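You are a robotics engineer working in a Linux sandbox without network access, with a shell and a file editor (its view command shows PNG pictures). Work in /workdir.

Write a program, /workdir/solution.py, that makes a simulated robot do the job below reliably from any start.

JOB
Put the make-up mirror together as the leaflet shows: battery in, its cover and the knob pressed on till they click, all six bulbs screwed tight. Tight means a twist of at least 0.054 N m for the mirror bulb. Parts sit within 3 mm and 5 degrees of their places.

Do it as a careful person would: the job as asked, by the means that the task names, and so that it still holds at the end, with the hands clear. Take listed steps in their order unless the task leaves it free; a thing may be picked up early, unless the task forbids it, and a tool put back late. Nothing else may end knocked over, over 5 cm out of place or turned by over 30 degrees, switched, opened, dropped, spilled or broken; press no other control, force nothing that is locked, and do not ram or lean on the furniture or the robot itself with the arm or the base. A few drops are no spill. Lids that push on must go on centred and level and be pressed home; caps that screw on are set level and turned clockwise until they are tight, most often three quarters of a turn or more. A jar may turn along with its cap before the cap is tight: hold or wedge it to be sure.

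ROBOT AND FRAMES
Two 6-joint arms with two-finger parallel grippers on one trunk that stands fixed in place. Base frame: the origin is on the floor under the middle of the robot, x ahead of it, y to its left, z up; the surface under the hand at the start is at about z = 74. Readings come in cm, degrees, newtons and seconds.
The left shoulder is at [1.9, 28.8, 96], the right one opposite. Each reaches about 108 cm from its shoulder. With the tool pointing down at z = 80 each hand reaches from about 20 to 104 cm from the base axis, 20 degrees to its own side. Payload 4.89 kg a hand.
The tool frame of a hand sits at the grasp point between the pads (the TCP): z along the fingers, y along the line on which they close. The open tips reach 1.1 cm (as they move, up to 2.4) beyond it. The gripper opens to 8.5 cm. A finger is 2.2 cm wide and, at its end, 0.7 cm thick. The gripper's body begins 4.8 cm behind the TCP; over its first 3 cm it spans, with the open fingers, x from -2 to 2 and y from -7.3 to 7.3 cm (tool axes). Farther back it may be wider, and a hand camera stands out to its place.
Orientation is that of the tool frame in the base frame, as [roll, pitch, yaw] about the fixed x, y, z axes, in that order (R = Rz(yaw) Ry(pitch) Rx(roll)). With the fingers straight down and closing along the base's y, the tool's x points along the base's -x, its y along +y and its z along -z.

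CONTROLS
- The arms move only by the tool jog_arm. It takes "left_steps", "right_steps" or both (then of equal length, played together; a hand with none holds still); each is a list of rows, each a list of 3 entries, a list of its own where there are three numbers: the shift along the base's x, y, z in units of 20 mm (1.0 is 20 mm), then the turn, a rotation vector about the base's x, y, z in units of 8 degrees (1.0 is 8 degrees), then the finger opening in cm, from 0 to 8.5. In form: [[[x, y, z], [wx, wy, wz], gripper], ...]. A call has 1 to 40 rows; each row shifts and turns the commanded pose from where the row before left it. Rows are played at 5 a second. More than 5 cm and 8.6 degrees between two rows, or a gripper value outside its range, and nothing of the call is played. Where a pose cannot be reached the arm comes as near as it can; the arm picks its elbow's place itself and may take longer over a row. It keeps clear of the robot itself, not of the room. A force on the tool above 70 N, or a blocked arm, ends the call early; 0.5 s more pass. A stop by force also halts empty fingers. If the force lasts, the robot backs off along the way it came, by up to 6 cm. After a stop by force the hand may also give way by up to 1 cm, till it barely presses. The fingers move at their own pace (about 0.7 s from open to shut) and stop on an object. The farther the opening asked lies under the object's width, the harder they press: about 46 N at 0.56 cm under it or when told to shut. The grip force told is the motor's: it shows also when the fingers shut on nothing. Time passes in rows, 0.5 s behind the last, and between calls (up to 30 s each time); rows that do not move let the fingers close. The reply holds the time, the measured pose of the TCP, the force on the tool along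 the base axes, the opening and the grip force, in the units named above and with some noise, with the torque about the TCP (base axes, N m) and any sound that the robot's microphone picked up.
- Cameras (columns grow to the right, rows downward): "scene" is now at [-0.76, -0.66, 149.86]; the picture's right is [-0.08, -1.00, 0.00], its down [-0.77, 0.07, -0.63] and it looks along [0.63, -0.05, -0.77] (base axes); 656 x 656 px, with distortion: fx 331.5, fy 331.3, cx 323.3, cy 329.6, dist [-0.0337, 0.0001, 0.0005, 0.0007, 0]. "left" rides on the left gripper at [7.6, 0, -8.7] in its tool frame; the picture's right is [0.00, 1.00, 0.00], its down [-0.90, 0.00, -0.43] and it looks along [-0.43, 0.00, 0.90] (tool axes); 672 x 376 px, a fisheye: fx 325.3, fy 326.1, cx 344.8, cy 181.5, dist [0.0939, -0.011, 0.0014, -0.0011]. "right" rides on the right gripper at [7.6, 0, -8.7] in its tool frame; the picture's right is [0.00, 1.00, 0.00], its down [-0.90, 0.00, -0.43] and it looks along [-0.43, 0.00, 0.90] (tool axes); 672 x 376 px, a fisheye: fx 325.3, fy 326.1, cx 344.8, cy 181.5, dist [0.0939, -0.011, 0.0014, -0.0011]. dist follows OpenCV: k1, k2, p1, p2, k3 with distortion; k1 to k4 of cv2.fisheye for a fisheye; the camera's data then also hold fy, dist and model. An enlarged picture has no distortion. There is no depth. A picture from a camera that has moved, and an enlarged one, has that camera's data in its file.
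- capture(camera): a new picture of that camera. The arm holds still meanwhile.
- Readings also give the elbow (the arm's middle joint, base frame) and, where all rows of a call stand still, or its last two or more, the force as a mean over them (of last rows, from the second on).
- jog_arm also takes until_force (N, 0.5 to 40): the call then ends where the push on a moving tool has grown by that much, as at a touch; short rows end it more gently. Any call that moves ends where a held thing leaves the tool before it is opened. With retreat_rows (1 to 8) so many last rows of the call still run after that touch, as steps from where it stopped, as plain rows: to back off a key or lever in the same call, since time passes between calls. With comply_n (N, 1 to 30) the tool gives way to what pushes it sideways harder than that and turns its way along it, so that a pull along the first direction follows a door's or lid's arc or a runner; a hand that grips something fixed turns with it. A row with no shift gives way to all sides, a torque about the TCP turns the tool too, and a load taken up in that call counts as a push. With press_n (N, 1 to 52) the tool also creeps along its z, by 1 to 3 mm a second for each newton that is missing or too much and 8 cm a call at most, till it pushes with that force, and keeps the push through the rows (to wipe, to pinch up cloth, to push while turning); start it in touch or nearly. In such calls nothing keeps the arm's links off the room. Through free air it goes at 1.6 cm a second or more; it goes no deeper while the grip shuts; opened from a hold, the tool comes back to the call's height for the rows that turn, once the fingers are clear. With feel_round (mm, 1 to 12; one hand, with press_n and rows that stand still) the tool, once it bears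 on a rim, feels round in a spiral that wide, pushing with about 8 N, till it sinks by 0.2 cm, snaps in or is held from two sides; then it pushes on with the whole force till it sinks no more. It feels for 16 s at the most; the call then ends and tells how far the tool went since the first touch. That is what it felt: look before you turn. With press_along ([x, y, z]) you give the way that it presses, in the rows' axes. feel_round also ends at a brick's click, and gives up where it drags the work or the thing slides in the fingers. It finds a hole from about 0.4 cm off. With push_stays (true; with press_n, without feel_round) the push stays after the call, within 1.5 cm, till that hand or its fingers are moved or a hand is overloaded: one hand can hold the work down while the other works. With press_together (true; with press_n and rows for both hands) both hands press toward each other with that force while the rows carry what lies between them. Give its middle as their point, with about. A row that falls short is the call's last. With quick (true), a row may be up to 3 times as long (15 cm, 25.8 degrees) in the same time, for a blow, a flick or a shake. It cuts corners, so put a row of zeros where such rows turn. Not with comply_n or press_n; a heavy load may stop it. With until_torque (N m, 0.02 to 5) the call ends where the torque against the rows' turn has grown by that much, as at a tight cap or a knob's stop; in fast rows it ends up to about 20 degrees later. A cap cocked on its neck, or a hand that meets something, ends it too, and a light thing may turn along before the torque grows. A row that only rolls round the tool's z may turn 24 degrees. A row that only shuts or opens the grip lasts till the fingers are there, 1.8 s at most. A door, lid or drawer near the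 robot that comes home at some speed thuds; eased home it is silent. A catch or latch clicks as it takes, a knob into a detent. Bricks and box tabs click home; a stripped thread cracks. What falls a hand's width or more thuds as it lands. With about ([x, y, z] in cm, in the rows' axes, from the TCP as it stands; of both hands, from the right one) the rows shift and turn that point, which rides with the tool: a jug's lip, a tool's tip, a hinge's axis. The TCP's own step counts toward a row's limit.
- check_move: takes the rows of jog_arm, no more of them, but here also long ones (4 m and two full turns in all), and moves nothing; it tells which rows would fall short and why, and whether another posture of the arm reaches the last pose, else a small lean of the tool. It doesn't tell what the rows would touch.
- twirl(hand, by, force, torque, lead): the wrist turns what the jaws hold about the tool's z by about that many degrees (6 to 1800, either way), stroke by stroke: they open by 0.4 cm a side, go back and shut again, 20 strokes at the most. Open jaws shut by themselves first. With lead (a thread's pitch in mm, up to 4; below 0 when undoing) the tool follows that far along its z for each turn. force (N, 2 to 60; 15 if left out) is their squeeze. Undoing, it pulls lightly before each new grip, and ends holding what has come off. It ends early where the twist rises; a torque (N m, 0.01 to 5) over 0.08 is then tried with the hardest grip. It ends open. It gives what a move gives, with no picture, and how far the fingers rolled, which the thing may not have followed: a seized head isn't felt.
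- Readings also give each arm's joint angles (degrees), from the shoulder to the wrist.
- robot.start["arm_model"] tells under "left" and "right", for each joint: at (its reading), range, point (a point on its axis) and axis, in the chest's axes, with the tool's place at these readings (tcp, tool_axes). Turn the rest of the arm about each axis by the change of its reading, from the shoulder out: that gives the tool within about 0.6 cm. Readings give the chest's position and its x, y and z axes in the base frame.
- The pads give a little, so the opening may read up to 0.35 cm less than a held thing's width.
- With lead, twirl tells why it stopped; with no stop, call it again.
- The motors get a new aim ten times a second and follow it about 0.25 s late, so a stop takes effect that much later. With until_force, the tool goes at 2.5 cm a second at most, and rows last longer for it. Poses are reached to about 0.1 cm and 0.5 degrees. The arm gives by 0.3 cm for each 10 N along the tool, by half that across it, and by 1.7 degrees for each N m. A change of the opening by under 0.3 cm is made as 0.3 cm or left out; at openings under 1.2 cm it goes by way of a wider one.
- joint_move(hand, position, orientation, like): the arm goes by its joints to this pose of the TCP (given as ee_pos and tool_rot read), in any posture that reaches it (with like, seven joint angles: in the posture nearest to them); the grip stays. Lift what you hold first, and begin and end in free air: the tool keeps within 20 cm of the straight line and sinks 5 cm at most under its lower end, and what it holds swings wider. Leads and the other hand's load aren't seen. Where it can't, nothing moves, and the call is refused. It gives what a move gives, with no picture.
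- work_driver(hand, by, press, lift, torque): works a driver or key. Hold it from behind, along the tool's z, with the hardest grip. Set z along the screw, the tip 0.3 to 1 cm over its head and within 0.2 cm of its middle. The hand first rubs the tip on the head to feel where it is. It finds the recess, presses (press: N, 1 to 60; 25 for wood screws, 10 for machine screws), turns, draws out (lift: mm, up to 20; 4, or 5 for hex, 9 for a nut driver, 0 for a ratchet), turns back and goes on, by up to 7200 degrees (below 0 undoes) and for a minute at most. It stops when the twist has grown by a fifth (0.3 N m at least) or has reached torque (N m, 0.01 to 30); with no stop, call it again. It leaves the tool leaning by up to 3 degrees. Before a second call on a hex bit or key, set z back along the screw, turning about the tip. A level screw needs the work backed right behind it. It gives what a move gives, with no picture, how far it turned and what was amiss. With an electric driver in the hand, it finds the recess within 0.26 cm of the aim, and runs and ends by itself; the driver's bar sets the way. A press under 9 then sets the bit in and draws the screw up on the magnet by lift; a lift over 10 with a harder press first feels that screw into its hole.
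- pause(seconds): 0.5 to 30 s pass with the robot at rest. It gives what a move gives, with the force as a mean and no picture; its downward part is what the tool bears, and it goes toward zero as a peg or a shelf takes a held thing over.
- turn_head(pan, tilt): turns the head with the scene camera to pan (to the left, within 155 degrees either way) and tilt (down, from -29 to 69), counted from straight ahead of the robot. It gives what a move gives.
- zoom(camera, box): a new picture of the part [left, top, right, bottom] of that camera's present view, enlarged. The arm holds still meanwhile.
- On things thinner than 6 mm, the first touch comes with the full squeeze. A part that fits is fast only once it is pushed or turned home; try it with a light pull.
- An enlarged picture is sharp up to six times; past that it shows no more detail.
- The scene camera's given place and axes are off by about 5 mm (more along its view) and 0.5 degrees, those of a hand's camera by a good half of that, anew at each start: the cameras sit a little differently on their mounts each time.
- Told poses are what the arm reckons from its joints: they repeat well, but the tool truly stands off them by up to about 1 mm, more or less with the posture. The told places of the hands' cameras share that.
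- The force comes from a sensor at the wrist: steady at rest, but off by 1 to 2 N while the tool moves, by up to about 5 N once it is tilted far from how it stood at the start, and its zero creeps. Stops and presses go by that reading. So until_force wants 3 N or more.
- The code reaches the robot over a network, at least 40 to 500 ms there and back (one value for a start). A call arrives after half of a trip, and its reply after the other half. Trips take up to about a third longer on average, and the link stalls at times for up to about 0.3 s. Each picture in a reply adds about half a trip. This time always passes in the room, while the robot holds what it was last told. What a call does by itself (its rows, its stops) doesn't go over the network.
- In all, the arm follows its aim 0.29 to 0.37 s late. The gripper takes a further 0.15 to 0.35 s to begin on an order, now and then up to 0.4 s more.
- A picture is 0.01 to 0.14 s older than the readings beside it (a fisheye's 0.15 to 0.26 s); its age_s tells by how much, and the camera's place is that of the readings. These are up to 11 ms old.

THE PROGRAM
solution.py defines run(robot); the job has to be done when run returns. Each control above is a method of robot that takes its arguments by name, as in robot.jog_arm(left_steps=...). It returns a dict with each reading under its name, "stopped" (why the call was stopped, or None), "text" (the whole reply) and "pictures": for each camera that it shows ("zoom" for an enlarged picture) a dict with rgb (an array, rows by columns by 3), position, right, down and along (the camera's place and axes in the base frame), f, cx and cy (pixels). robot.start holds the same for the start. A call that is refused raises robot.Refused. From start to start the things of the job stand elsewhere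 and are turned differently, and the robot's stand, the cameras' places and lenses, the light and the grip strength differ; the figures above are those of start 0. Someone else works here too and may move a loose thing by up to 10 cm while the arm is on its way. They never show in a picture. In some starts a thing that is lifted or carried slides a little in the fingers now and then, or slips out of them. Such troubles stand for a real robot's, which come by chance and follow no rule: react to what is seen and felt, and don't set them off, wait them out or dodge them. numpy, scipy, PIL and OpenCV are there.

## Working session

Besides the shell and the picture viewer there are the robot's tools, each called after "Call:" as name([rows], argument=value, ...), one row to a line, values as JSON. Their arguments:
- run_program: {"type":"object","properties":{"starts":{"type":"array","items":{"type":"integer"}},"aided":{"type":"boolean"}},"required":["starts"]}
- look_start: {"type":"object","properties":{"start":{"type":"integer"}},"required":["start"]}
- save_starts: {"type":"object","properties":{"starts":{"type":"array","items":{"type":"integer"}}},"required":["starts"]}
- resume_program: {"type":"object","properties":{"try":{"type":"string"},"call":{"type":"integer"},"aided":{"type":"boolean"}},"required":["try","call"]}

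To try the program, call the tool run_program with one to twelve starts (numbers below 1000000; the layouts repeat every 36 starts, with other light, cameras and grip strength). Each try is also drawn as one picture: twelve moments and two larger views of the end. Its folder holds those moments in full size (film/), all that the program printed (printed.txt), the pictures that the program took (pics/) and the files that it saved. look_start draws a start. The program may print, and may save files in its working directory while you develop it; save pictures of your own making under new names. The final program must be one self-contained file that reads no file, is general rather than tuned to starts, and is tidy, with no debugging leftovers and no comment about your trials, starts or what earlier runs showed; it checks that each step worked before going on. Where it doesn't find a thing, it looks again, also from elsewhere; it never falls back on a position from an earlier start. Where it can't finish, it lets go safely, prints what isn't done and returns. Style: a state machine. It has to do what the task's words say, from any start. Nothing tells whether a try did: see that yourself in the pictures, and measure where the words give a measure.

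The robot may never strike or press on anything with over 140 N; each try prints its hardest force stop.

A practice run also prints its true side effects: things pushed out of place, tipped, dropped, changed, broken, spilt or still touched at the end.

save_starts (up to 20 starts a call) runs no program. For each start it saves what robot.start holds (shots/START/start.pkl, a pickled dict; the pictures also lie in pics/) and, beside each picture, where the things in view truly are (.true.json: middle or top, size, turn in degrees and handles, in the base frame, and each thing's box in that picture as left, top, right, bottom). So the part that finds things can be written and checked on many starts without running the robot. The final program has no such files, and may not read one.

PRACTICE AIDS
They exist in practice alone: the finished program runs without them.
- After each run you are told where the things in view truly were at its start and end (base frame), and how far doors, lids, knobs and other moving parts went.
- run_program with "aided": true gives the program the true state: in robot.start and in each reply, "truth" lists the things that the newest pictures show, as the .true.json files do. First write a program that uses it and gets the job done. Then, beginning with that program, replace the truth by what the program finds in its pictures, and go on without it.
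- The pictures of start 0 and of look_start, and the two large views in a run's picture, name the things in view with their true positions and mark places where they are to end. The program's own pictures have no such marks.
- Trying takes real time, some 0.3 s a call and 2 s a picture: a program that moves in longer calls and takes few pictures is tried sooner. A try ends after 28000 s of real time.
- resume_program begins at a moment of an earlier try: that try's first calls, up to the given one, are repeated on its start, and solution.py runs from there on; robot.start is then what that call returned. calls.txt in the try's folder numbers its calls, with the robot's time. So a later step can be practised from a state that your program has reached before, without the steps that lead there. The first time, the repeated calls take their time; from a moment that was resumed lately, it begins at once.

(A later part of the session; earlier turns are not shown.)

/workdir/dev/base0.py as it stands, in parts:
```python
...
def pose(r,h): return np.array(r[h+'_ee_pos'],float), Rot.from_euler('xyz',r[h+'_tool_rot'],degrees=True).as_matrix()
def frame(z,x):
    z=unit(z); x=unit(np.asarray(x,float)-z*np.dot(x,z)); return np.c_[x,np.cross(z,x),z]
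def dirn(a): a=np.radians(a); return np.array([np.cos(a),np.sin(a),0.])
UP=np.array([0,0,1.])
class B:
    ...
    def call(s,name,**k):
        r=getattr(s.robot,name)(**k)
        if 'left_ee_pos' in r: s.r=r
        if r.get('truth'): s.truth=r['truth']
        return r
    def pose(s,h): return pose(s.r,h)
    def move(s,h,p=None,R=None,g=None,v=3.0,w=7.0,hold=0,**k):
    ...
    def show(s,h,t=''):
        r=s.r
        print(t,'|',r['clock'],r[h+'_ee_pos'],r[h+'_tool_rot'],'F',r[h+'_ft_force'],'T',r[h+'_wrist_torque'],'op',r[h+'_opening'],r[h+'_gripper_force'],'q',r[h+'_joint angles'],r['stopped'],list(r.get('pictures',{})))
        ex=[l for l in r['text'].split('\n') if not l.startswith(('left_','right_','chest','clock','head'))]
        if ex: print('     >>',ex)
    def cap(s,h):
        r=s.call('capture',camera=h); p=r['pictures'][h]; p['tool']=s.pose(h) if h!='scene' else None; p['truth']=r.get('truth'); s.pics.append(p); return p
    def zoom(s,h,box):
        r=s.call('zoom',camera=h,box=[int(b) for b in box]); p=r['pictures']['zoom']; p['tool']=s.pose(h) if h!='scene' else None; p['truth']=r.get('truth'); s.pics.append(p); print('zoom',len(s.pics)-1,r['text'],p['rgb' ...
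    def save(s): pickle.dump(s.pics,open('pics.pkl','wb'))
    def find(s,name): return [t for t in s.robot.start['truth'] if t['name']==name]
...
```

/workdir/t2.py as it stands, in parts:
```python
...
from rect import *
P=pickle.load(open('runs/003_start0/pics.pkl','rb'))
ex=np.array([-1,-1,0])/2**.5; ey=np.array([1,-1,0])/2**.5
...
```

View /workdir/v1.png

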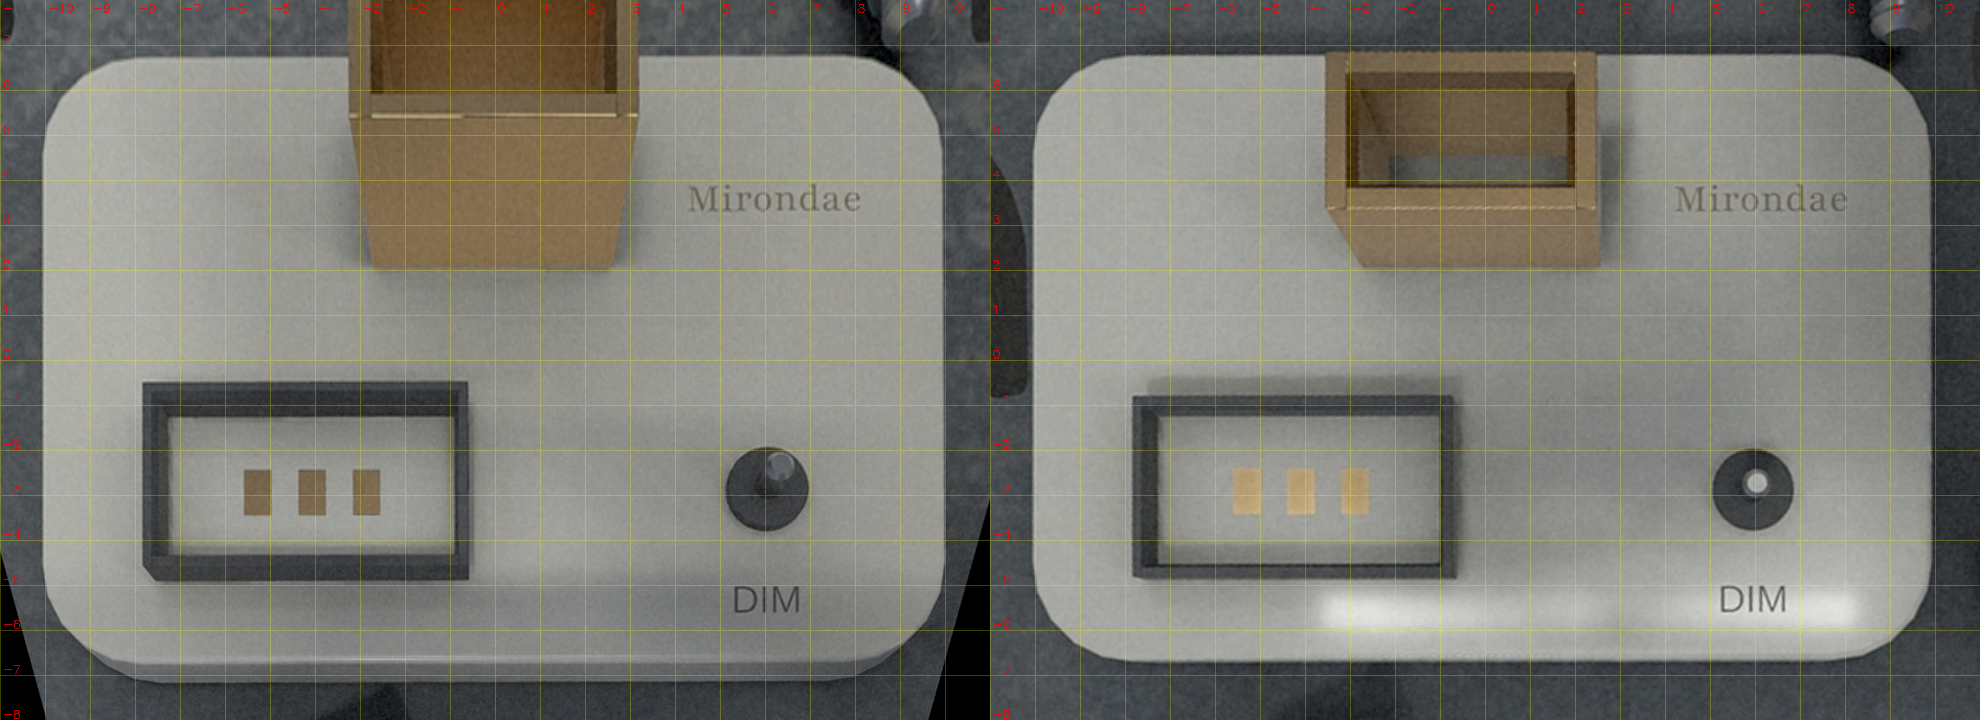

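View /workdir/v2.png

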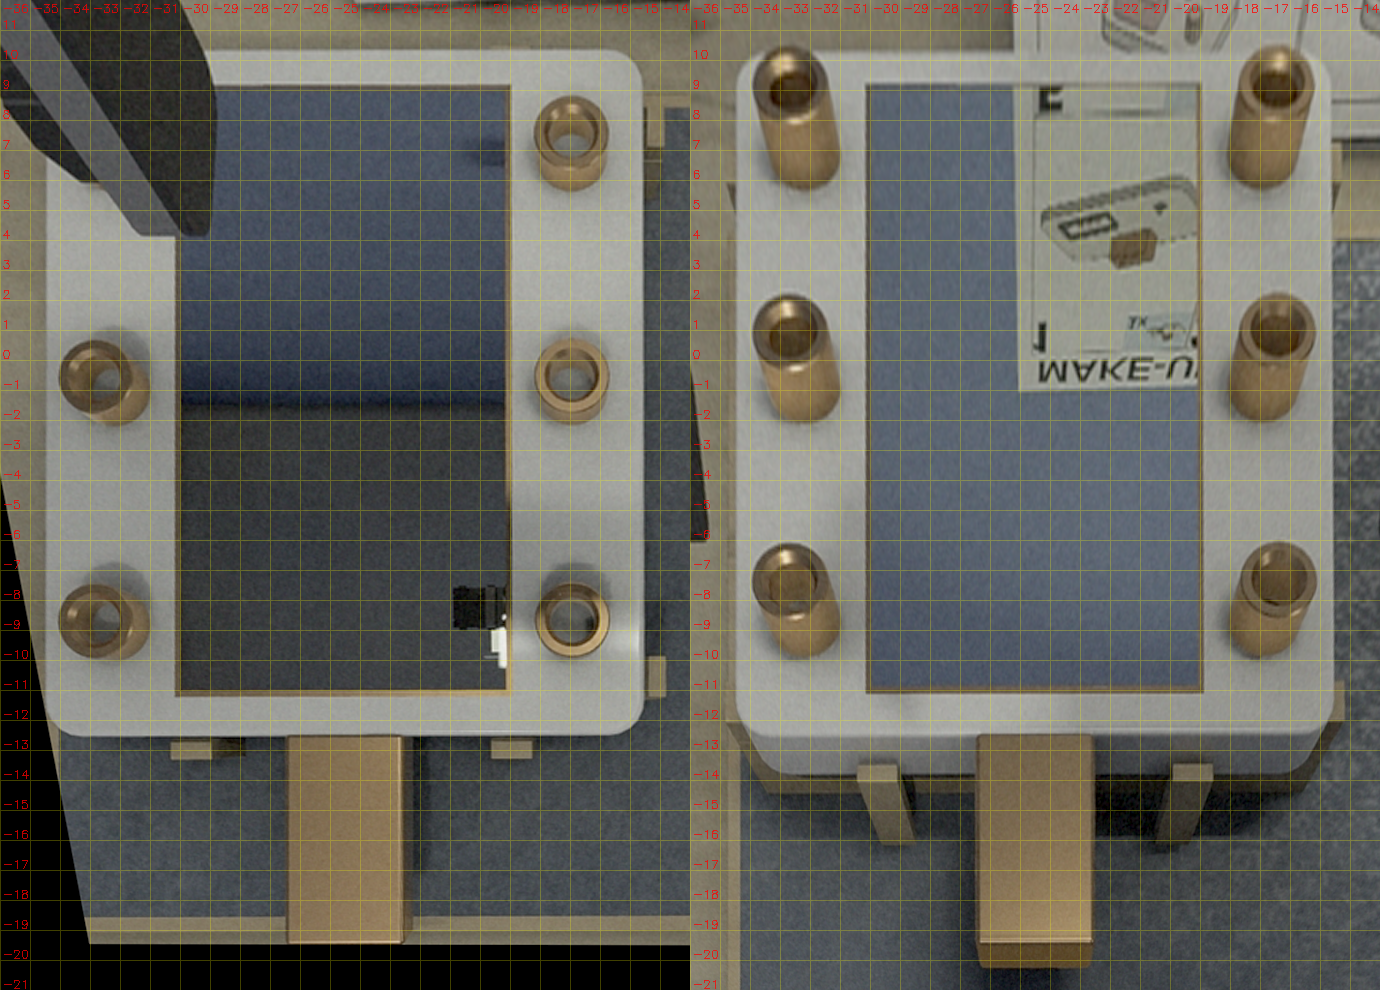

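```bash
cd /workdir; cat > dev/kin0.py <<'EOF'
LIM=np.array([[-170,170],[-95,112],[2,164],[-66,273],[-170,170],[-175,175]],float)
def rz(a): c,s=np.cos(a),np.sin(a); return np.array([[c,-s,0],[s,c,0],[0,0,1]])
TOOL=24.2
def fk(h,q):
    """q: 6 angles deg. returns p,R,points"""
    m=1 if h=='right' else -1
    a,b,c,d,e,f=np.radians(q)
    fw=np.array([np.cos(a),m*np.sin(a),0]); n=np.array([-np.sin(a),m*np.cos(a),0])
    D=lambda t: np.sin(t)*fw+np.cos(t)*UP
    S=np.array([6,-42.*m,96]); E=S+42.5*D(b); W1=E+39.2*D(b+c); ph=b+c-d+np.pi/2
    W2=W1+13.4*n; W=W2+10*D(ph); t=D(ph+np.pi/2)
    z=np.cos(e)*n+np.sin(e)*t
    x0=-D(ph); y0=np.cross(z,x0)
    x=np.cos(f)*x0+m*np.sin(f)*y0
    return W+TOOL*z, np.c_[x,np.cross(z,x),z], dict(S=S,E=E,W1=W1,W2=W2,W=W,n=n,u=D(b),fa=D(b+c),d5=D(ph))
def ik(h,p,R,flip):
    m=1 if h=='right' else -1
    z=R[:,2]; W=np.asarray(p)-TOOL*z-np.array([6,-42.*m,96])
    rho=np.hypot(W[0],W[1])
    if rho<13.5: return None
    a=np.arctan2(m*W[1],W[0])-np.arcsin(13.4/rho)
    fw=np.array([np.cos(a),m*np.sin(a),0]); n=np.array([-np.sin(a),m*np.cos(a),0])
    e=np.arccos(np.clip(z@n,-1,1))*(-1 if flip else 1)
    sg=-1 if flip else 1
    ph=np.arctan2(sg*(z@fw),sg*z[2])-np.pi/2
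    u=W@fw-10*np.sin(ph); v=W[2]-10*np.cos(ph)
    cc=(u*u+v*v-42.5**2-39.2**2)/(2*42.5*39.2)
    if abs(cc)>1: return None
    c=np.arccos(cc); b=np.arctan2(u,v)-np.arctan2(39.2*np.sin(c),42.5+39.2*cc)
    d=(b+c+np.pi/2-ph+np.radians(76))%(2*np.pi)-np.radians(76)
    x0=-(np.sin(ph)*fw+np.cos(ph)*UP); f=np.arctan2(m*R[:,0]@np.cross(z,x0),R[:,0]@x0)
    q=np.degrees([a,b,c,d,e,f]); q[0]=(q[0]+180)%360-180
    return q
def okq(q,mg=2): return q is not None and np.all(q>=LIM[:,0]+mg) and np.all(q<=LIM[:,1]-mg)
def q7(q): return [float(v) for v in (q[0],q[1],0,q[2],q[3],q[4],q[5])]
def q6(r,h): q=r[h+'_joint angles']; return np.array([q[0],q[1],q[3],q[4],q[5],q[6]])
def tip(w): return 1.1+np.sqrt(5.75**2-(w/2-.55)**2)-4.4
EOF
cat > t3.py <<'EOF'
exec(open('dev/base0.py').read()); exec(open('dev/kin0.py').read())
np.set_printoptions(precision=2,suppress=True)
for s in [0,3,11,13]:
    d=pickle.load(open(f'shots/{s}/start.pkl','rb'))
    for h in('left','right'):
        p,R=pose(d,h); q=q6(d,h); p2,R2,_=fk(h,q)
        print(h,p2-p,Rot.from_matrix(R2@R.T).as_rotvec(degrees=True),ik(h,p,R,False)-q)
p=np.array([76.3, 5.9, 89.75]);R=Rot.from_euler('xyz',[179.9, 9.4, 134.8],degrees=True).as_matrix()
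print(ik('left',p,R,False),[16.1, 41.6, 0.0, 71.9, 121.7, 85.6, -28.8])
EOF
python3 t3.py
```

```text
left [-0.02  0.04  0.01] [ 0.  -0.   0.1] [ 0.04  0.05 -0.04  0.01  0.   -0.06]
right [ 0.02  0.05 -0.02] [-0. -0. -0.] [-0.05 -0.05  0.04 -0.01  0.   -0.05]
left [-0.02  0.03  0.03] [ 0. -0.  0.] [ 0.03  0.04 -0.    0.04  0.    0.03]
right [ 0.02 -0.03  0.05] [ 0.02 -0.07 -0.1 ] [ 0.03  0.05 -0.01 -0.04  0.   -0.07]
left [-0.    0.   -0.04] [-0. -0. -0.] [ 0.01 -0.01 -0.05 -0.05  0.    0.01]
right [0.04 0.02 0.01] [ 0.1 -0.   0. ] [ 0.03 -0.02  0.02 -0.04  0.09  0.03]
left [0.05 0.01 0.01] [ 0. -0.  0.] [-0.04 -0.06  0.07  0.01  0.   -0.04]
right [-0.01 -0.01 -0.03] [ 0.  -0.  -0.1] [ 0.01  0.02 -0.06 -0.05  0.   -0.09]
[ 16.03  41.58  71.88 121.73  85.52 -28.84] [16.1, 41.6, 0.0, 71.9, 121.7, 85.6, -28.8]
```

Call:
look_start(start=2)

```text
clock: 0.0
left_ee_pos: [53.96, 15.16, 107.94]
left_tool_rot: [-180.0, 0.0, 180.0]
left_ft_force: [0.0, 0.0, 0.0]
left_wrist_torque: [0.0, 0.0, 0.0]
left_opening: 8.52
left_gripper_force: 0.0
left_joint angles: [15.1, 6.2, 0.0, 92.8, 99.0, 90.0, 15.2]
left_elbow: [10.2, 40.12, 138.3]
right_ee_pos: [65.74, -45.41, 100.74]
right_tool_rot: [180.0, 0.0, -180.0]
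right_ft_force: [0.0, 0.0, 0.0]
right_wrist_torque: [0.0, 0.0, 0.0]
right_opening: 8.52
right_gripper_force: 0.0
right_joint angles: [-16.3, 15.0, 0.0, 93.0, 108.0, 90.0, -16.2]
right_elbow: [16.8, -44.4, 137.0]
chest position: [-0.02, 0.01, 95.98]
chest axes: [[1.0, 0.0004, 0.0], [-0.0004, 1.0, 0.0], [0.0, 0.0, 1.0]]
head pan, tilt: [10.1, 57.7]
pictures: runs/004_start2/pics/000_scene.png, runs/004_start2/pics/000_right.png, runs/004_start2/pics/000_left.png
```

View /workdir/runs/004_start2/pics/000_scene.png

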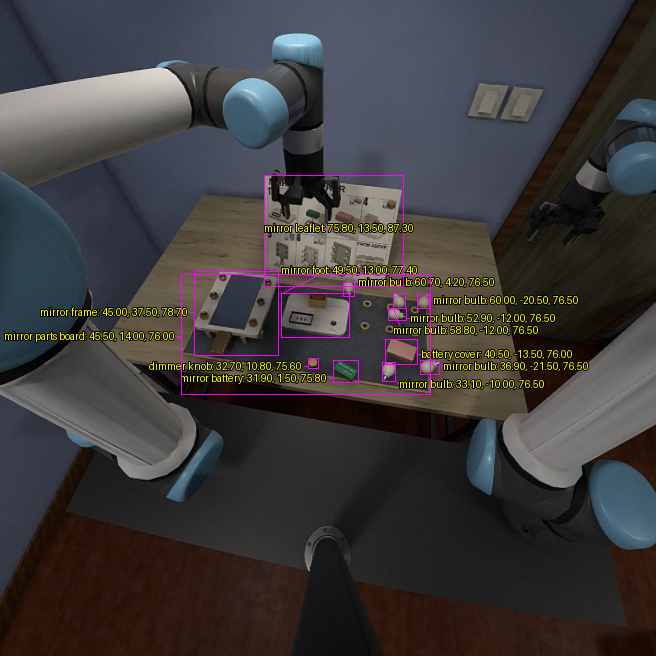

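```bash
cd /workdir; cat > dev/x0.py <<'EOF'
np.set_printoptions(precision=2,suppress=True)
def down(az): return frame(-UP,dirn(az))
def bestdown(b,h,p,azs):
    c=[(abs(ik(h,p,down(a),False)[5]),a) for a in azs if okq(ik(h,p,down(a),False))]
    return min(c)[1]
def tr(b,name):
    return [(t['centre'],t['yaw'],t['tilt']) for t in b.truth if t['name']==name]
def grip(b,h,g):
    b.g[h]=g; b.call('jog_arm',**{h+'_steps':[[[0,0,0],[0,0,0],g]]*3}); b.show(h,'grip')
def still(b,h,n,**k):
    r=b.call('jog_arm',**{h+'_steps':[[[0,0,0],[0,0,0],b.g[h]]]*n},**k); b.show(h,'still %s'%k); return r
EOF
cat > dev/e1.py <<'EOF'
def run(robot):
    b=B(robot); h='left'
    ft=b.find('mirror foot')[0]; fy=ft['yaw']; F=lambda x,y,z: np.array([*ft['centre'][:2],0])+x*dirn(fy)+y*dirn(fy+90)+z*UP
    for name,w,zb,over,tgt,ztop in [('mirror battery',3.2,74.8,0.9,(-4,-2.875),78.4),('battery cover',4.7,74.8,0.9,(-4,-2.875),78.9),('dimmer knob',2.6,74.8,0.4,(6,-2.875),78.2)]:
        t=b.find(name)[0]; p=np.array([*t['centre'][:2],zb+over+tip(w)])
        az=bestdown(b,h,p,[t['yaw'],t['yaw']+180]) if w>3 else 180
        R=down(az)
        b.move(h,p+6*UP,R,g=w+2); b.move(h,p,R,v=1.5,hold=2); b.move(h,p,R,hold=2); grip(b,h,0); b.move(h,p+6*UP,R)
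        b.zoom(h,[245,150,445,350]); print(tr(b,name))
        p=F(*tgt,76.4+over+tip(w)); az=bestdown(b,h,p,[fy,fy+180]); R=down(az)
        b.move(h,p+5*UP,R); b.move(h,p+2.5*UP,R,hold=2);b.move(h,p+2.5*UP,R,hold=2)
        b.zoom(h,[245,150,445,350]); print(tr(b,name))
        b.move(h,p-0.5*UP,R,v=0.2,until_force=5)
        still(b,h,4)
        for f in (5,10,20,30,40):
            r=still(b,h,8,press_n=f)
            if 'click' in r['text']: break
        b.zoom(h,[245,150,445,350]); print(tr(b,name))
        grip(b,h,w+1.5); b.move(h,p+8*UP,R)
        b.zoom(h,[245,100,445,300]); print(tr(b,name))
    b.save()
EOF
cat dev/base0.py dev/kin0.py dev/x0.py dev/e1.py > solution.py
```

```text
(no output)
```

Call:
run_program(starts=[2], aided=true)

```text
start 2: the program ran to its end; ended at 107 s after 63 calls; force stops 0; side effects: none; picture: runs/005_start2/film.png
truly, at the start (base frame, cm): mirror battery middle [31.9, 1.5, 75.8], turned -114.0 degrees; mirror frame middle [45.0, 37.5, 78.7], turned -90.0 degrees; battery cover middle [40.5, -13.5, 76.0], turned -105.0 degrees; dimmer knob middle [32.7, 10.8, 75.6], turned -179.0 degrees; mirror bulb middle [33.1, -10.0, 76.5], turned -108.0 degrees; mirror bulb middle [36.9, -21.5, 76.5], turned 30.0 degrees; mirror bulb middle [52.9, -12.0, 76.5], turned -7.0 degrees; mirror bulb middle [60.7, 4.2, 76.5], turned -62.0 degrees; mirror bulb middle [58.8, -12.0, 76.5], turned 113.0 degrees; mirror bulb middle [60.0, -20.5, 76.5], turned -106.0 degrees; mirror foot middle [49.5, 13.0, 77.4], turned -90.0 degrees; mirror leaflet middle [75.8, 13.5, 87.3], turned -91.0 degrees; mirror parts board middle [45.5, 14.0, 76.0], turned -90.0 degrees
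truly, at the end (base frame, cm): mirror battery middle [46.7, 16.9, 77.8], turned -90.0 degrees; mirror frame middle [45.0, 37.5, 78.7], turned -90.0 degrees; battery cover middle [46.5, 17.0, 78.1], turned -90.0 degrees; dimmer knob middle [46.6, 7.0, 77.6], turned 91.0 degrees; mirror bulb middle [33.2, -10.0, 76.5], turned -108.0 degrees; mirror bulb middle [36.9, -21.5, 76.5], turned 30.0 degrees; mirror bulb middle [52.9, -12.0, 76.5], turned -7.0 degrees; mirror bulb middle [60.9, 3.8, 76.5], turned -40.0 degrees; mirror bulb middle [58.8, -12.0, 76.5], turned 113.0 degrees; mirror bulb middle [60.1, -20.5, 76.5], turned -106.0 degrees; mirror foot middle [49.6, 13.0, 77.4], turned -90.0 degrees; mirror parts board middle [45.5, 14.0, 76.0], turned -90.0 degrees; mirror leaflet middle [75.8, 13.5, 87.3], turned -91.0 degrees
allow a turn about the tool's z of: [110.0, -230.0]", "stopped in row 11 (left hand): the force on the tool changed by as much as was asked; the commanded pose now lies on the row's line, as far along as the tool got"]
still {} | 91.3 [46.62, 6.99, 80.11] [-180.0, 0.0, 90.1] F [-0.1, -0.2, 0.8] T [0.02, 0.0, 0.01] op 2.59 48.8 q [26.3, 24.0, 0.0, 117.0, 141.0, 90.0, -63.7] None []
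     >> ["left joints allow a turn about the tool's z of: [110.0, -230.0]"]
still {'press_n': 5} | 93.6 [46.59, 7.02, 80.06] [-180.0, -0.1, 90.1] F [-0.8, 0.7, 3.4] T [0.03, 0.05, 0.01] op 2.59 49.2 q [26.3, 24.1, 0.0, 117.1, 141.1, 90.0, -63.7] None []
     >> ["left joints allow a turn about the tool's z of: [110.0, -230.0]"]
still {'press_n': 10} | 95.9 [46.6, 7.05, 79.53] [-180.0, -0.1, 90.0] F [-2.4, 1.1, 11.2] T [0.12, 0.06, 0.01] op 2.59 48.4 q [26.3, 24.7, 0.0, 117.3, 141.9, 90.0, -63.7] None []
     >> ["left joints allow a turn about the tool's z of: [110.0, -230.0]"]
still {'press_n': 20} | 98.2 [46.61, 7.04, 79.51] [-180.0, -0.1, 90.0] F [-4.0, 2.6, 18.6] T [0.09, 0.12, 0.0] op 2.59 48.6 q [26.2, 24.8, 0.0, 117.3, 142.0, 90.0, -63.7] None []
     >> ["left joints allow a turn about the tool's z of: [110.0, -230.0]"]
still {'press_n': 30} | 100.5 [46.58, 7.04, 79.31] [179.9, 0.0, 90.0] F [-6.1, 4.5, 29.1] T [0.04, 0.18, -0.01] op 2.59 49.3 q [26.2, 25.0, 0.0, 117.4, 142.4, 90.0, -63.7] None []
     >> ["left joints allow a turn about the tool's z of: [110.0, -230.0]", 'heard: snap']
still {'press_n': 40} | 102.8 [46.6, 6.97, 78.79] [179.9, 0.0, 90.0] F [-10.6, 2.8, 42.0] T [0.15, 0.51, 0.05] op 2.59 48.8 q [26.3, 25.7, 0.0, 117.4, 143.1, 90.0, -63.7] None []
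     >> ["left joints allow a turn about the tool's z of: [110.0, -230.0]"]
zoom 10 3.06 times; it has an f, cx and cy of its own (672, 672, 3) 995.5 335.1 103.0
[([46.6, 7.0, 77.5], 91.0, 0)]
grip | 105.6 [46.66, 6.99, 78.91] [-180.0, 0.0, 90.1] F [0.0, -0.2, -0.1] T [0.02, -0.01, 0.0] op 4.08 0.1 q [26.3, 25.5, 0.0, 117.3, 142.8, 90.0, -63.7] None []
     >> ["left joints allow a turn about the tool's z of: [110.0, -230.0]", 'heard: pop']
move err [-0.02  0.06 -1.74] | 106.9 [46.6, 7.06, 85.46] [-180.0, 0.0, 90.1] F [-0.1, -0.1, -0.2] T [0.01, -0.03, 0.01] op 4.08 0.1 q [26.2, 18.1, 0.0, 114.9, 133.0, 90.0, -63.7] None []
     >> ["left joints allow a turn about the tool's z of: [110.0, -230.0]"]
zoom 11 3.17 times; it has an f, cx and cy of its own (672, 672, 3) 1032.4 335.1 271.5
[([46.6, 7.0, 77.6], 91.0, 0)]
```

```bash
cd /workdir; cat > dev/pp.sh <<'EOF'
#!/bin/bash
# compact print of a run's log
sed -e "s/\"[a-z]* joints allow a turn about the tool's z of: [^\"]*\",\? \?//" -e '/^ *>> \[\]$/d' -e '/^zoom /d' -e 's/ None \[\]$//' "$1/printed.txt"
EOF
chmod +x dev/pp.sh; dev/pp.sh runs/005_start2 | cut -c1-230; cat > dev/sheet.py <<'EOF'
import sys,pickle,cv2,numpy as np
P=pickle.load(open(sys.argv[1]+'/pics.pkl','rb'))
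idx=eval(sys.argv[2]) if len(sys.argv)>2 else range(len(P))
nc=int(sys.argv[3]) if len(sys.argv)>3 else 4
S=int(sys.argv[4]) if len(sys.argv)>4 else 400
ims=[]
for i in idx:
    a=P[i]['rgb'][:,:,::-1]; k=S/max(a.shape[:2]); a=cv2.resize(a,None,fx=k,fy=k,interpolation=cv2.INTER_AREA)
    a=(255*(a/255.)**.75).astype(np.uint8)
    o=np.zeros((S,S,3),np.uint8); o[:a.shape[0],:a.shape[1]]=a[:S,:S]; cv2.putText(o,str(i),(5,20),0,.7,(0,255,255),2); ims.append(o)
while len(ims)%nc: ims.append(np.zeros_like(ims[0]))
cv2.imwrite('/workdir/v1.png',np.vstack([np.hstack(ims[i:i+nc]) for i in range(0,len(ims),nc)]))
EOF
python3 dev/sheet.py runs/005_start2
```

```text
move err [ 0.    0.08 -0.08] | 4.1 [31.9, 1.58, 83.97] [-180.0, -0.1, 66.0] F [0.7, -0.1, 0.4] T [0.0, 0.11, 0.02] op 5.23 0.1 q [41.2, 13.5, 0.0, 124.6, 138.0, 90.1, -72.7]
move err [-0.03 -0.07  0.03] | 6.0 [31.87, 1.43, 78.08] [-180.0, -0.1, 66.2] F [-0.1, -0.6, 0.2] T [0.06, -0.01, 0.0] op 5.23 0.0 q [41.3, 21.4, 0.0, 126.7, 148.0, 90.1, -72.5]
move err [-0.03  0.04 -0.07] | 7.3 [31.87, 1.54, 77.98] [-180.0, -0.1, 65.7] F [-0.2, -0.5, 0.3] T [0.06, -0.02, 0.0] op 5.23 0.1 q [41.2, 21.5, 0.0, 126.8, 148.3, 90.1, -73.1]
grip | 9.2 [31.87, 1.53, 78.0] [-180.0, -0.1, 65.7] F [0.3, -0.8, 0.6] T [0.11, 0.0, 0.0] op 3.19 48.7 q [41.3, 21.5, 0.0, 126.8, 148.2, 90.1, -73.1]
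move err [-0.01  0.02  0.05] | 10.6 [31.89, 1.52, 84.1] [-179.8, 0.3, 66.2] F [0.1, -0.1, -1.0] T [0.01, 0.01, 0.0] op 3.19 49.2 q [41.0, 13.3, 0.0, 124.5, 137.7, 89.7, -72.8]
[([31.9, 1.5, 81.9], -114.0, 0)]
move err [ 0.05 -0.03  0.03] | 13.0 [46.67, 16.97, 84.68] [179.6, 0.1, 90.0] F [-0.2, -0.5, -0.5] T [0.06, -0.03, -0.01] op 3.19 48.5 q [15.3, 12.2, 0.0, 124.9, 137.5, 90.0, -74.7]
move err [-0.05  0.06 -0.02] | 14.3 [46.58, 17.06, 82.13] [-179.9, 0.2, 90.0] F [-0.2, 0.1, -0.2] T [-0.02, -0.03, 0.01] op 3.19 49.6 q [15.2, 15.4, 0.0, 126.1, 141.4, 89.8, -74.9]
move err [-0.03 -0.06 -0.06] | 15.6 [46.59, 16.94, 82.09] [-179.8, -0.3, 90.0] F [0.0, 0.2, -0.2] T [-0.03, -0.01, 0.01] op 3.19 48.7 q [15.5, 15.6, 0.0, 125.7, 141.0, 90.3, -74.5]
[([46.6, 17.0, 79.9], -90.0, 0)]
move err [ 0.05 -0.04  1.24] | 18.5 [46.67, 16.96, 80.39] [-179.9, -0.3, 90.0] F [0.4, -0.4, 0.4] T [0.01, 0.0, 0.02] op 3.19 48.6 q [15.5, 17.9, 0.0, 126.3, 144.0, 90.2, -74.6] stopped in row 11 (left hand): the force on the tool
     >> ["stopped in row 11 (left hand): the force on the tool changed by as much as was asked; the commanded pose now lies on the row's line, as far along as the tool got"]
still {} | 20.0 [46.66, 16.96, 80.4] [-179.9, -0.3, 90.0] F [0.1, -0.1, 0.3] T [0.0, -0.03, 0.01] op 3.19 48.3 q [15.5, 17.9, 0.0, 126.3, 144.0, 90.3, -74.5]
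still {'press_n': 5} | 22.2 [46.69, 16.96, 80.39] [180.0, -0.3, 89.9] F [-1.2, 0.5, 6.7] T [0.11, -0.12, 0.04] op 3.19 48.5 q [15.5, 17.9, 0.0, 126.4, 144.2, 90.3, -74.6]
still {'press_n': 10} | 24.5 [46.72, 16.94, 80.38] [179.7, -0.3, 90.0] F [-2.2, 2.0, 14.3] T [-0.46, -0.16, -0.04] op 3.19 48.7 q [15.5, 17.9, 0.0, 126.5, 144.7, 90.4, -74.5]
still {'press_n': 20} | 26.8 [46.76, 16.94, 80.35] [179.2, -0.2, 90.0] F [-1.0, -2.4, 16.5] T [0.4, -0.29, -0.03] op 3.19 48.6 q [15.5, 17.9, 0.0, 126.8, 145.5, 90.4, -74.6]
still {'press_n': 30} | 29.1 [46.77, 16.95, 80.29] [178.9, 0.0, 90.0] F [-3.8, -0.4, 27.3] T [-0.09, -0.37, -0.18] op 3.19 48.7 q [15.4, 18.0, 0.0, 127.1, 146.1, 90.3, -74.6]
still {'press_n': 40} | 31.4 [46.72, 16.97, 80.18] [178.8, 0.0, 89.9] F [-7.6, 1.3, 37.4] T [-0.07, -0.47, 0.04] op 3.24 48.9 q [15.5, 18.1, 0.0, 127.2, 146.5, 90.4, -74.7]
[([46.8, 17.0, 78.1], -90.0, 4)]
grip | 34.1 [46.76, 17.0, 80.18] [178.7, -0.1, 89.9] F [-0.4, -0.1, 0.2] T [0.01, -0.05, 0.0] op 4.73 0.1 q [15.5, 18.1, 0.0, 127.3, 146.6, 90.4, -74.7]
move err [-0.12 -0.02 -1.34] | 35.5 [46.5, 16.98, 86.31] [-178.9, 0.1, 89.9] F [-0.2, -0.4, -0.1] T [0.05, -0.04, 0.0] op 4.73 0.2 q [15.2, 10.5, 0.0, 123.2, 132.7, 89.6, -74.9]
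[([46.7, 17.0, 77.8], -90.0, 16)]
move err [-0.07 -0.04 -0.07] | 38.6 [40.43, -13.54, 83.79] [-179.8, -0.4, 75.4] F [-0.1, 0.0, 0.5] T [-0.01, 0.0, -0.01] op 6.72 0.0 q [46.5, 32.7, 0.0, 94.6, 126.9, 90.3, -58.1]
move err [0.06 0.1  0.03] | 40.5 [40.56, -13.4, 77.89] [180.0, 0.1, 75.0] F [-0.2, -0.4, 0.5] T [0.04, -0.04, 0.0] op 6.72 0.0 q [46.2, 37.7, 0.0, 97.0, 134.7, 89.9, -58.8]
move err [-0.02 -0.06  0.06] | 41.9 [40.48, -13.56, 77.92] [180.0, 0.1, 75.0] F [-0.1, -0.3, 0.7] T [0.04, -0.02, 0.0] op 6.72 0.1 q [46.3, 37.8, 0.0, 96.8, 134.6, 89.9, -58.7]
grip | 43.8 [40.49, -13.55, 77.93] [180.0, 0.1, 74.8] F [-0.2, -0.2, 0.8] T [0.04, -0.01, -0.01] op 4.68 48.6 q [46.3, 37.7, 0.0, 96.8, 134.6, 89.9, -58.9]
move err [-0.01  0.04 -0.01] | 44.9 [40.49, -13.46, 83.85] [180.0, 0.1, 74.8] F [-0.2, -0.3, -0.4] T [0.03, -0.04, -0.01] op 4.68 48.4 q [46.2, 32.4, 0.0, 95.1, 127.5, 89.9, -59.0]
[([40.5, -13.4, 82.0], -105.0, 0)]
move err [-0.01 -0.01  0.05] | 48.0 [46.62, 16.99, 84.51] [-180.0, 0.2, 89.9] F [0.1, -0.5, -0.2] T [0.06, -0.01, -0.02] op 4.68 48.0 q [15.2, 12.4, 0.0, 124.8, 137.3, 89.8, -74.9]
move err [ 0.03  0.01 -0.04] | 49.3 [46.66, 17.01, 81.92] [-179.9, -0.3, 89.9] F [-0.1, 0.1, 0.3] T [-0.01, -0.02, -0.01] op 4.68 48.0 q [15.4, 15.8, 0.0, 125.8, 141.4, 90.2, -74.7]
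move err [ 0.03  0.02 -0.03] | 50.6 [46.66, 17.02, 81.93] [-179.9, 0.2, 90.4] F [-0.4, -0.2, 0.3] T [0.03, -0.06, 0.0] op 4.68 48.4 q [15.2, 15.7, 0.0, 126.0, 141.8, 89.8, -74.4]
[([46.6, 17.1, 80.1], -89.0, 0)]
move err [-0.02  0.    1.17] | 53.8 [46.6, 17.0, 80.13] [-179.9, 0.3, 89.9] F [-0.6, -0.2, 0.7] T [-0.02, 0.0, 0.0] op 4.68 48.1 q [15.2, 18.1, 0.0, 126.8, 144.8, 89.7, -74.9] stopped in row 12 (left hand): the force on the tool c
     >> ["stopped in row 12 (left hand): the force on the tool changed by as much as was asked; the commanded pose now lies on the row's line, as far along as the tool got"]
still {} | 55.3 [46.6, 17.0, 80.13] [-179.9, 0.2, 89.9] F [-0.9, 0.0, 0.6] T [0.0, -0.01, -0.01] op 4.68 48.2 q [15.2, 18.1, 0.0, 126.8, 144.8, 89.8, -74.9]
still {'press_n': 5} | 57.5 [46.59, 16.99, 80.11] [-180.0, 0.1, 89.8] F [-1.8, 0.2, 5.8] T [0.08, 0.0, -0.05] op 4.68 48.6 q [15.3, 18.1, 0.0, 126.8, 144.9, 89.9, -74.9]
still {'press_n': 10} | 59.8 [46.59, 16.98, 80.1] [179.9, 0.1, 89.8] F [-2.7, 0.5, 8.4] T [0.07, -0.03, -0.07] op 4.68 48.2 q [15.3, 18.2, 0.0, 126.9, 145.1, 89.9, -74.9]
still {'press_n': 20} | 62.2 [46.61, 16.97, 80.09] [179.9, 0.1, 89.7] F [-7.5, 1.0, 19.2] T [0.08, 0.0, -0.1] op 4.68 47.8 q [15.3, 18.2, 0.0, 126.8, 145.2, 89.9, -75.0]
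still {'press_n': 30} | 64.5 [46.6, 16.95, 80.06] [179.5, 0.1, 89.7] F [-7.6, 2.0, 29.9] T [0.11, -0.1, -0.06] op 4.68 48.5 q [15.3, 18.2, 0.0, 127.1, 145.7, 90.0, -75.0]
still {'press_n': 40} | 66.8 [46.6, 16.93, 79.99] [179.4, 0.1, 89.8] F [-10.0, 2.9, 39.5] T [0.11, -0.08, -0.04] op 4.68 48.8 q [15.3, 18.4, 0.0, 127.1, 146.0, 90.0, -74.8]
[([46.6, 17.0, 78.1], -90.0, 1)]
grip | 69.5 [46.59, 16.97, 80.01] [179.4, 0.1, 89.9] F [0.1, -0.5, 0.6] T [0.05, 0.0, 0.01] op 6.24 0.1 q [15.4, 18.2, 0.0, 127.3, 146.0, 90.0, -74.8]
move err [ 0.05  0.02 -1.53] | 70.8 [46.68, 17.02, 85.93] [-179.7, -0.1, 89.9] F [0.1, -0.5, -0.5] T [0.06, 0.0, 0.0] op 6.24 0.2 q [15.3, 10.9, 0.0, 123.7, 134.3, 90.0, -74.9]
[([46.5, 17.0, 78.1], -90.0, 5)]
move err [-0.1  -0.02  0.03] | 74.4 [32.6, 10.78, 83.63] [-179.7, 0.0, -180.0] F [0.6, 0.1, 0.0] T [-0.02, 0.09, -0.01] op 4.63 0.1 q [30.3, 5.4, 0.0, 135.7, 141.3, 89.7, 30.3]
move err [ 0.04 -0.02  0.01] | 76.5 [32.74, 10.78, 77.61] [179.7, 0.1, 180.0] F [-0.2, -0.4, 0.8] T [0.05, -0.03, 0.01] op 4.63 0.0 q [30.6, 15.7, 0.0, 137.9, 153.5, 90.3, 30.6]
move err [-0.05 -0.03  0.01] | 77.8 [32.65, 10.77, 77.61] [-179.7, -0.3, 180.0] F [-0.2, -0.7, 0.4] T [0.09, -0.04, 0.0] op 4.63 0.0 q [30.3, 15.5, 0.0, 138.1, 153.5, 89.6, 30.2]
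grip | 79.7 [32.65, 10.77, 77.61] [-179.7, -0.3, 180.0] F [-0.2, -0.5, 1.0] T [0.08, -0.01, 0.0] op 2.59 49.1 q [30.3, 15.5, 0.0, 138.1, 153.5, 89.6, 30.2]
move err [0.04 0.01 0.04] | 80.8 [32.74, 10.81, 83.64] [-179.9, 0.2, -180.0] F [-0.2, -0.6, -0.4] T [0.08, -0.04, 0.01] op 2.59 48.7 q [30.3, 5.6, 0.0, 135.5, 141.3, 90.0, 30.3]
[([32.8, 10.8, 81.6], -179.0, 0)]
move err [ 0.1   0.03 -0.15] | 84.3 [46.73, 7.03, 84.05] [179.6, -0.1, 90.0] F [-0.3, -0.1, 0.3] T [0.01, -0.05, 0.0] op 2.59 49.0 q [26.3, 19.6, 0.0, 115.6, 135.5, 90.3, -63.6]
move err [-0.09 -0.01  0.04] | 85.6 [46.53, 6.99, 81.74] [-180.0, 0.0, 90.1] F [0.4, -0.2, 0.8] T [0.02, 0.06, 0.01] op 2.59 49.1 q [26.3, 22.1, 0.0, 116.6, 138.6, 90.0, -63.6]
move err [-0.02  0.02  0.05] | 86.9 [46.61, 7.02, 81.75] [-180.0, 0.0, 90.1] F [-0.2, -0.3, 0.5] T [0.04, -0.03, 0.01] op 2.59 48.0 q [26.3, 22.1, 0.0, 116.5, 138.6, 90.0, -63.7]
[([46.6, 6.9, 79.8], 91.0, 0)]
move err [-0.01 -0.01  1.4 ] | 89.8 [46.62, 6.99, 80.1] [-180.0, 0.0, 90.0] F [-0.7, 0.1, 1.9] T [0.06, 0.03, 0.01] op 2.59 49.0 q [26.3, 24.0, 0.0, 117.0, 141.0, 90.0, -63.7] stopped in row 11 (left hand): the force on the tool c
     >> ["stopped in row 11 (left hand): the force on the tool changed by as much as was asked; the commanded pose now lies on the row's line, as far along as the tool got"]
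still {} | 91.3 [46.62, 6.99, 80.11] [-180.0, 0.0, 90.1] F [-0.1, -0.2, 0.8] T [0.02, 0.0, 0.01] op 2.59 48.8 q [26.3, 24.0, 0.0, 117.0, 141.0, 90.0, -63.7]
still {'press_n': 5} | 93.6 [46.59, 7.02, 80.06] [-180.0, -0.1, 90.1] F [-0.8, 0.7, 3.4] T [0.03, 0.05, 0.01] op 2.59 49.2 q [26.3, 24.1, 0.0, 117.1, 141.1, 90.0, -63.7]
still {'press_n': 10} | 95.9 [46.6, 7.05, 79.53] [-180.0, -0.1, 90.0] F [-2.4, 1.1, 11.2] T [0.12, 0.06, 0.01] op 2.59 48.4 q [26.3, 24.7, 0.0, 117.3, 141.9, 90.0, -63.7]
still {'press_n': 20} | 98.2 [46.61, 7.04, 79.51] [-180.0, -0.1, 90.0] F [-4.0, 2.6, 18.6] T [0.09, 0.12, 0.0] op 2.59 48.6 q [26.2, 24.8, 0.0, 117.3, 142.0, 90.0, -63.7]
still {'press_n': 30} | 100.5 [46.58, 7.04, 79.31] [179.9, 0.0, 90.0] F [-6.1, 4.5, 29.1] T [0.04, 0.18, -0.01] op 2.59 49.3 q [26.2, 25.0, 0.0, 117.4, 142.4, 90.0, -63.7]
     >> ['heard: snap']
still {'press_n': 40} | 102.8 [46.6, 6.97, 78.79] [179.9, 0.0, 90.0] F [-10.6, 2.8, 42.0] T [0.15, 0.51, 0.05] op 2.59 48.8 q [26.3, 25.7, 0.0, 117.4, 143.1, 90.0, -63.7]
[([46.6, 7.0, 77.5], 91.0, 0)]
grip | 105.6 [46.66, 6.99, 78.91] [-180.0, 0.0, 90.1] F [0.0, -0.2, -0.1] T [0.02, -0.01, 0.0] op 4.08 0.1 q [26.3, 25.5, 0.0, 117.3, 142.8, 90.0, -63.7]
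     >> ['heard: pop']
move err [-0.02  0.06 -1.74] | 106.9 [46.6, 7.06, 85.46] [-180.0, 0.0, 90.1] F [-0.1, -0.1, -0.2] T [0.01, -0.03, 0.01] op 4.08 0.1 q [26.2, 18.1, 0.0, 114.9, 133.0, 90.0, -63.7]
[([46.6, 7.0, 77.6], 91.0, 0)]
```

View /workdir/v1.png

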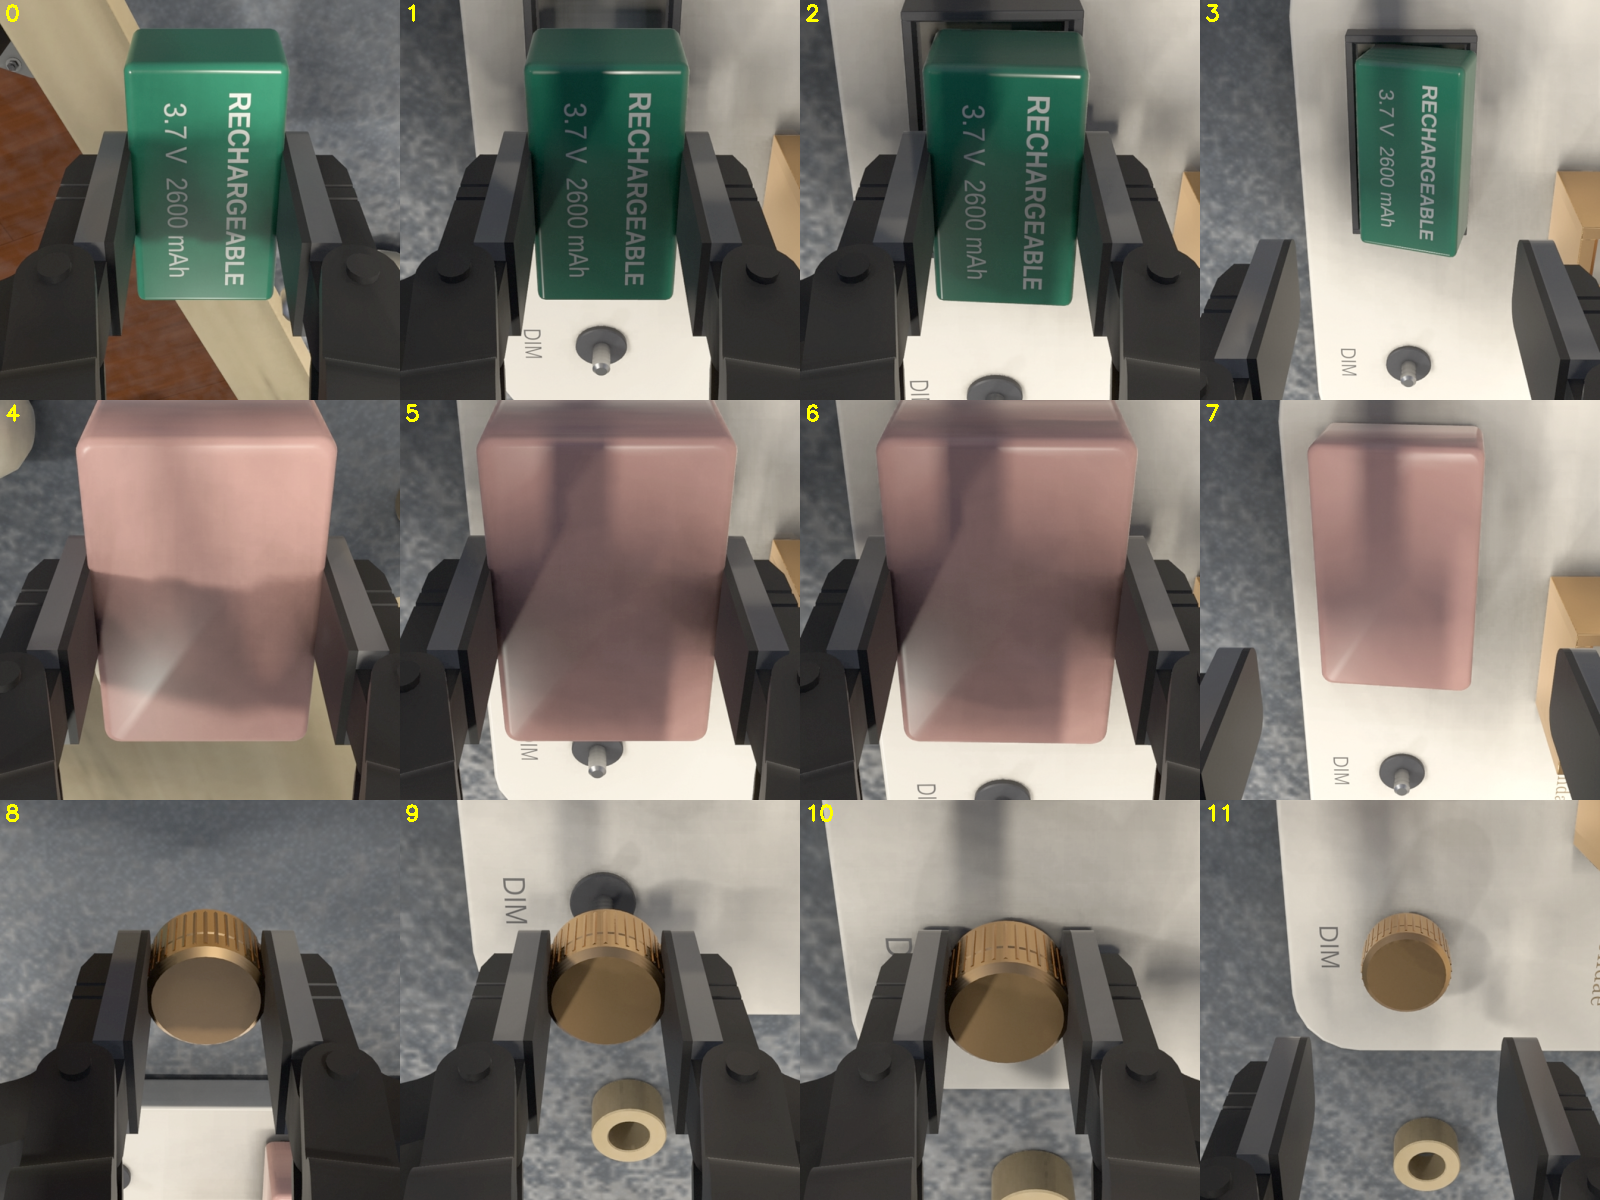

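```bash
cd /workdir; cat > dev/e2.py <<'EOF'
def run(robot):
    b=B(robot); h='left'
    p=np.array([46.5,17,86.]); R=down(-90)
    b.move(h,p,R)
    cmd=p.copy()
    def st(d,rv=(0,0,0),n=1,hold=0):
        nonlocal cmd
        d=np.array(d,float); cmd=cmd+d
        r=b.call('jog_arm',left_steps=[[(d/2/n).tolist(),(np.array(rv)/8/n).tolist(),8.5]]*n+[[[0,0,0],[0,0,0],8.5]]*hold)
        pm,Rm=b.pose(h); print(d,n,hold,'err',pm-cmd,Rot.from_matrix(Rm@R.T).as_rotvec(degrees=True),q6(b.r,h)-ik(h,cmd,R,False))
    st([0,0,0]);st([0,0,0],hold=5)
    for k in range(5): st([.03,0,0])
    for k in range(5): st([-.03,0,0])
    for k in range(4): st([0,.05,0],hold=2)
    for k in range(4): st([0,-.05,0],hold=2)
    for k in range(3): st([0,0,2],n=2);st([0,0,-2],n=2)
    for k in range(2): st([0,0,2],n=10);st([0,0,-2],n=10)
    for k in range(6): st([0,0,-.2])
    for k in range(2): st([2,0,0],n=2);st([-2,0,0],n=2)
    for k in range(2): st([0,2,0],n=2);st([0,-2,0],n=2)
    # weigh the frame
    ft=b.find('mirror foot')[0]; fy=ft['yaw']; F=lambda x,y,z: np.array([*ft['centre'][:2],0])+x*dirn(fy)+y*dirn(fy+90)+z*UP
    p=F(-24.5,-14.0,78.3); R=down(fy+90+180)
    print(ik(h,p,R,False),ik(h,p,down(fy+90),False))
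    b.move(h,p+8*UP,R,g=6); b.move(h,p,R,v=1.5); still(b,h,4); grip(b,h,0);still(b,h,4)
    b.move(h,p+4*UP,R,v=.5); still(b,h,6); b.cap(h); print(tr(b,'mirror frame'))
    still(b,h,25); b.cap('scene'); print(tr(b,'mirror frame'))
    b.move(h,p+.2*UP,R,v=.5); grip(b,h,6); b.move(h,p+8*UP,R)
    # push the foot
    p=F(0,-8.5,75.2+2.4); R=down(fy+180); b.move(h,p+8*UP,R,g=0); b.move(h,p,R,v=1.5); still(b,h,4)
    for k in range(8):
        b.move(h,F(0,-8.0+.25*k,77.6),R,v=.1,hold=4)
    b.cap('scene'); print(tr(b,'mirror foot'))
    b.move(h,p,R);b.move(h,p+8*UP,R)
    b.save()
EOF
cat dev/base0.py dev/kin0.py dev/x0.py dev/e2.py > solution.py
```

```text
(no output)
```

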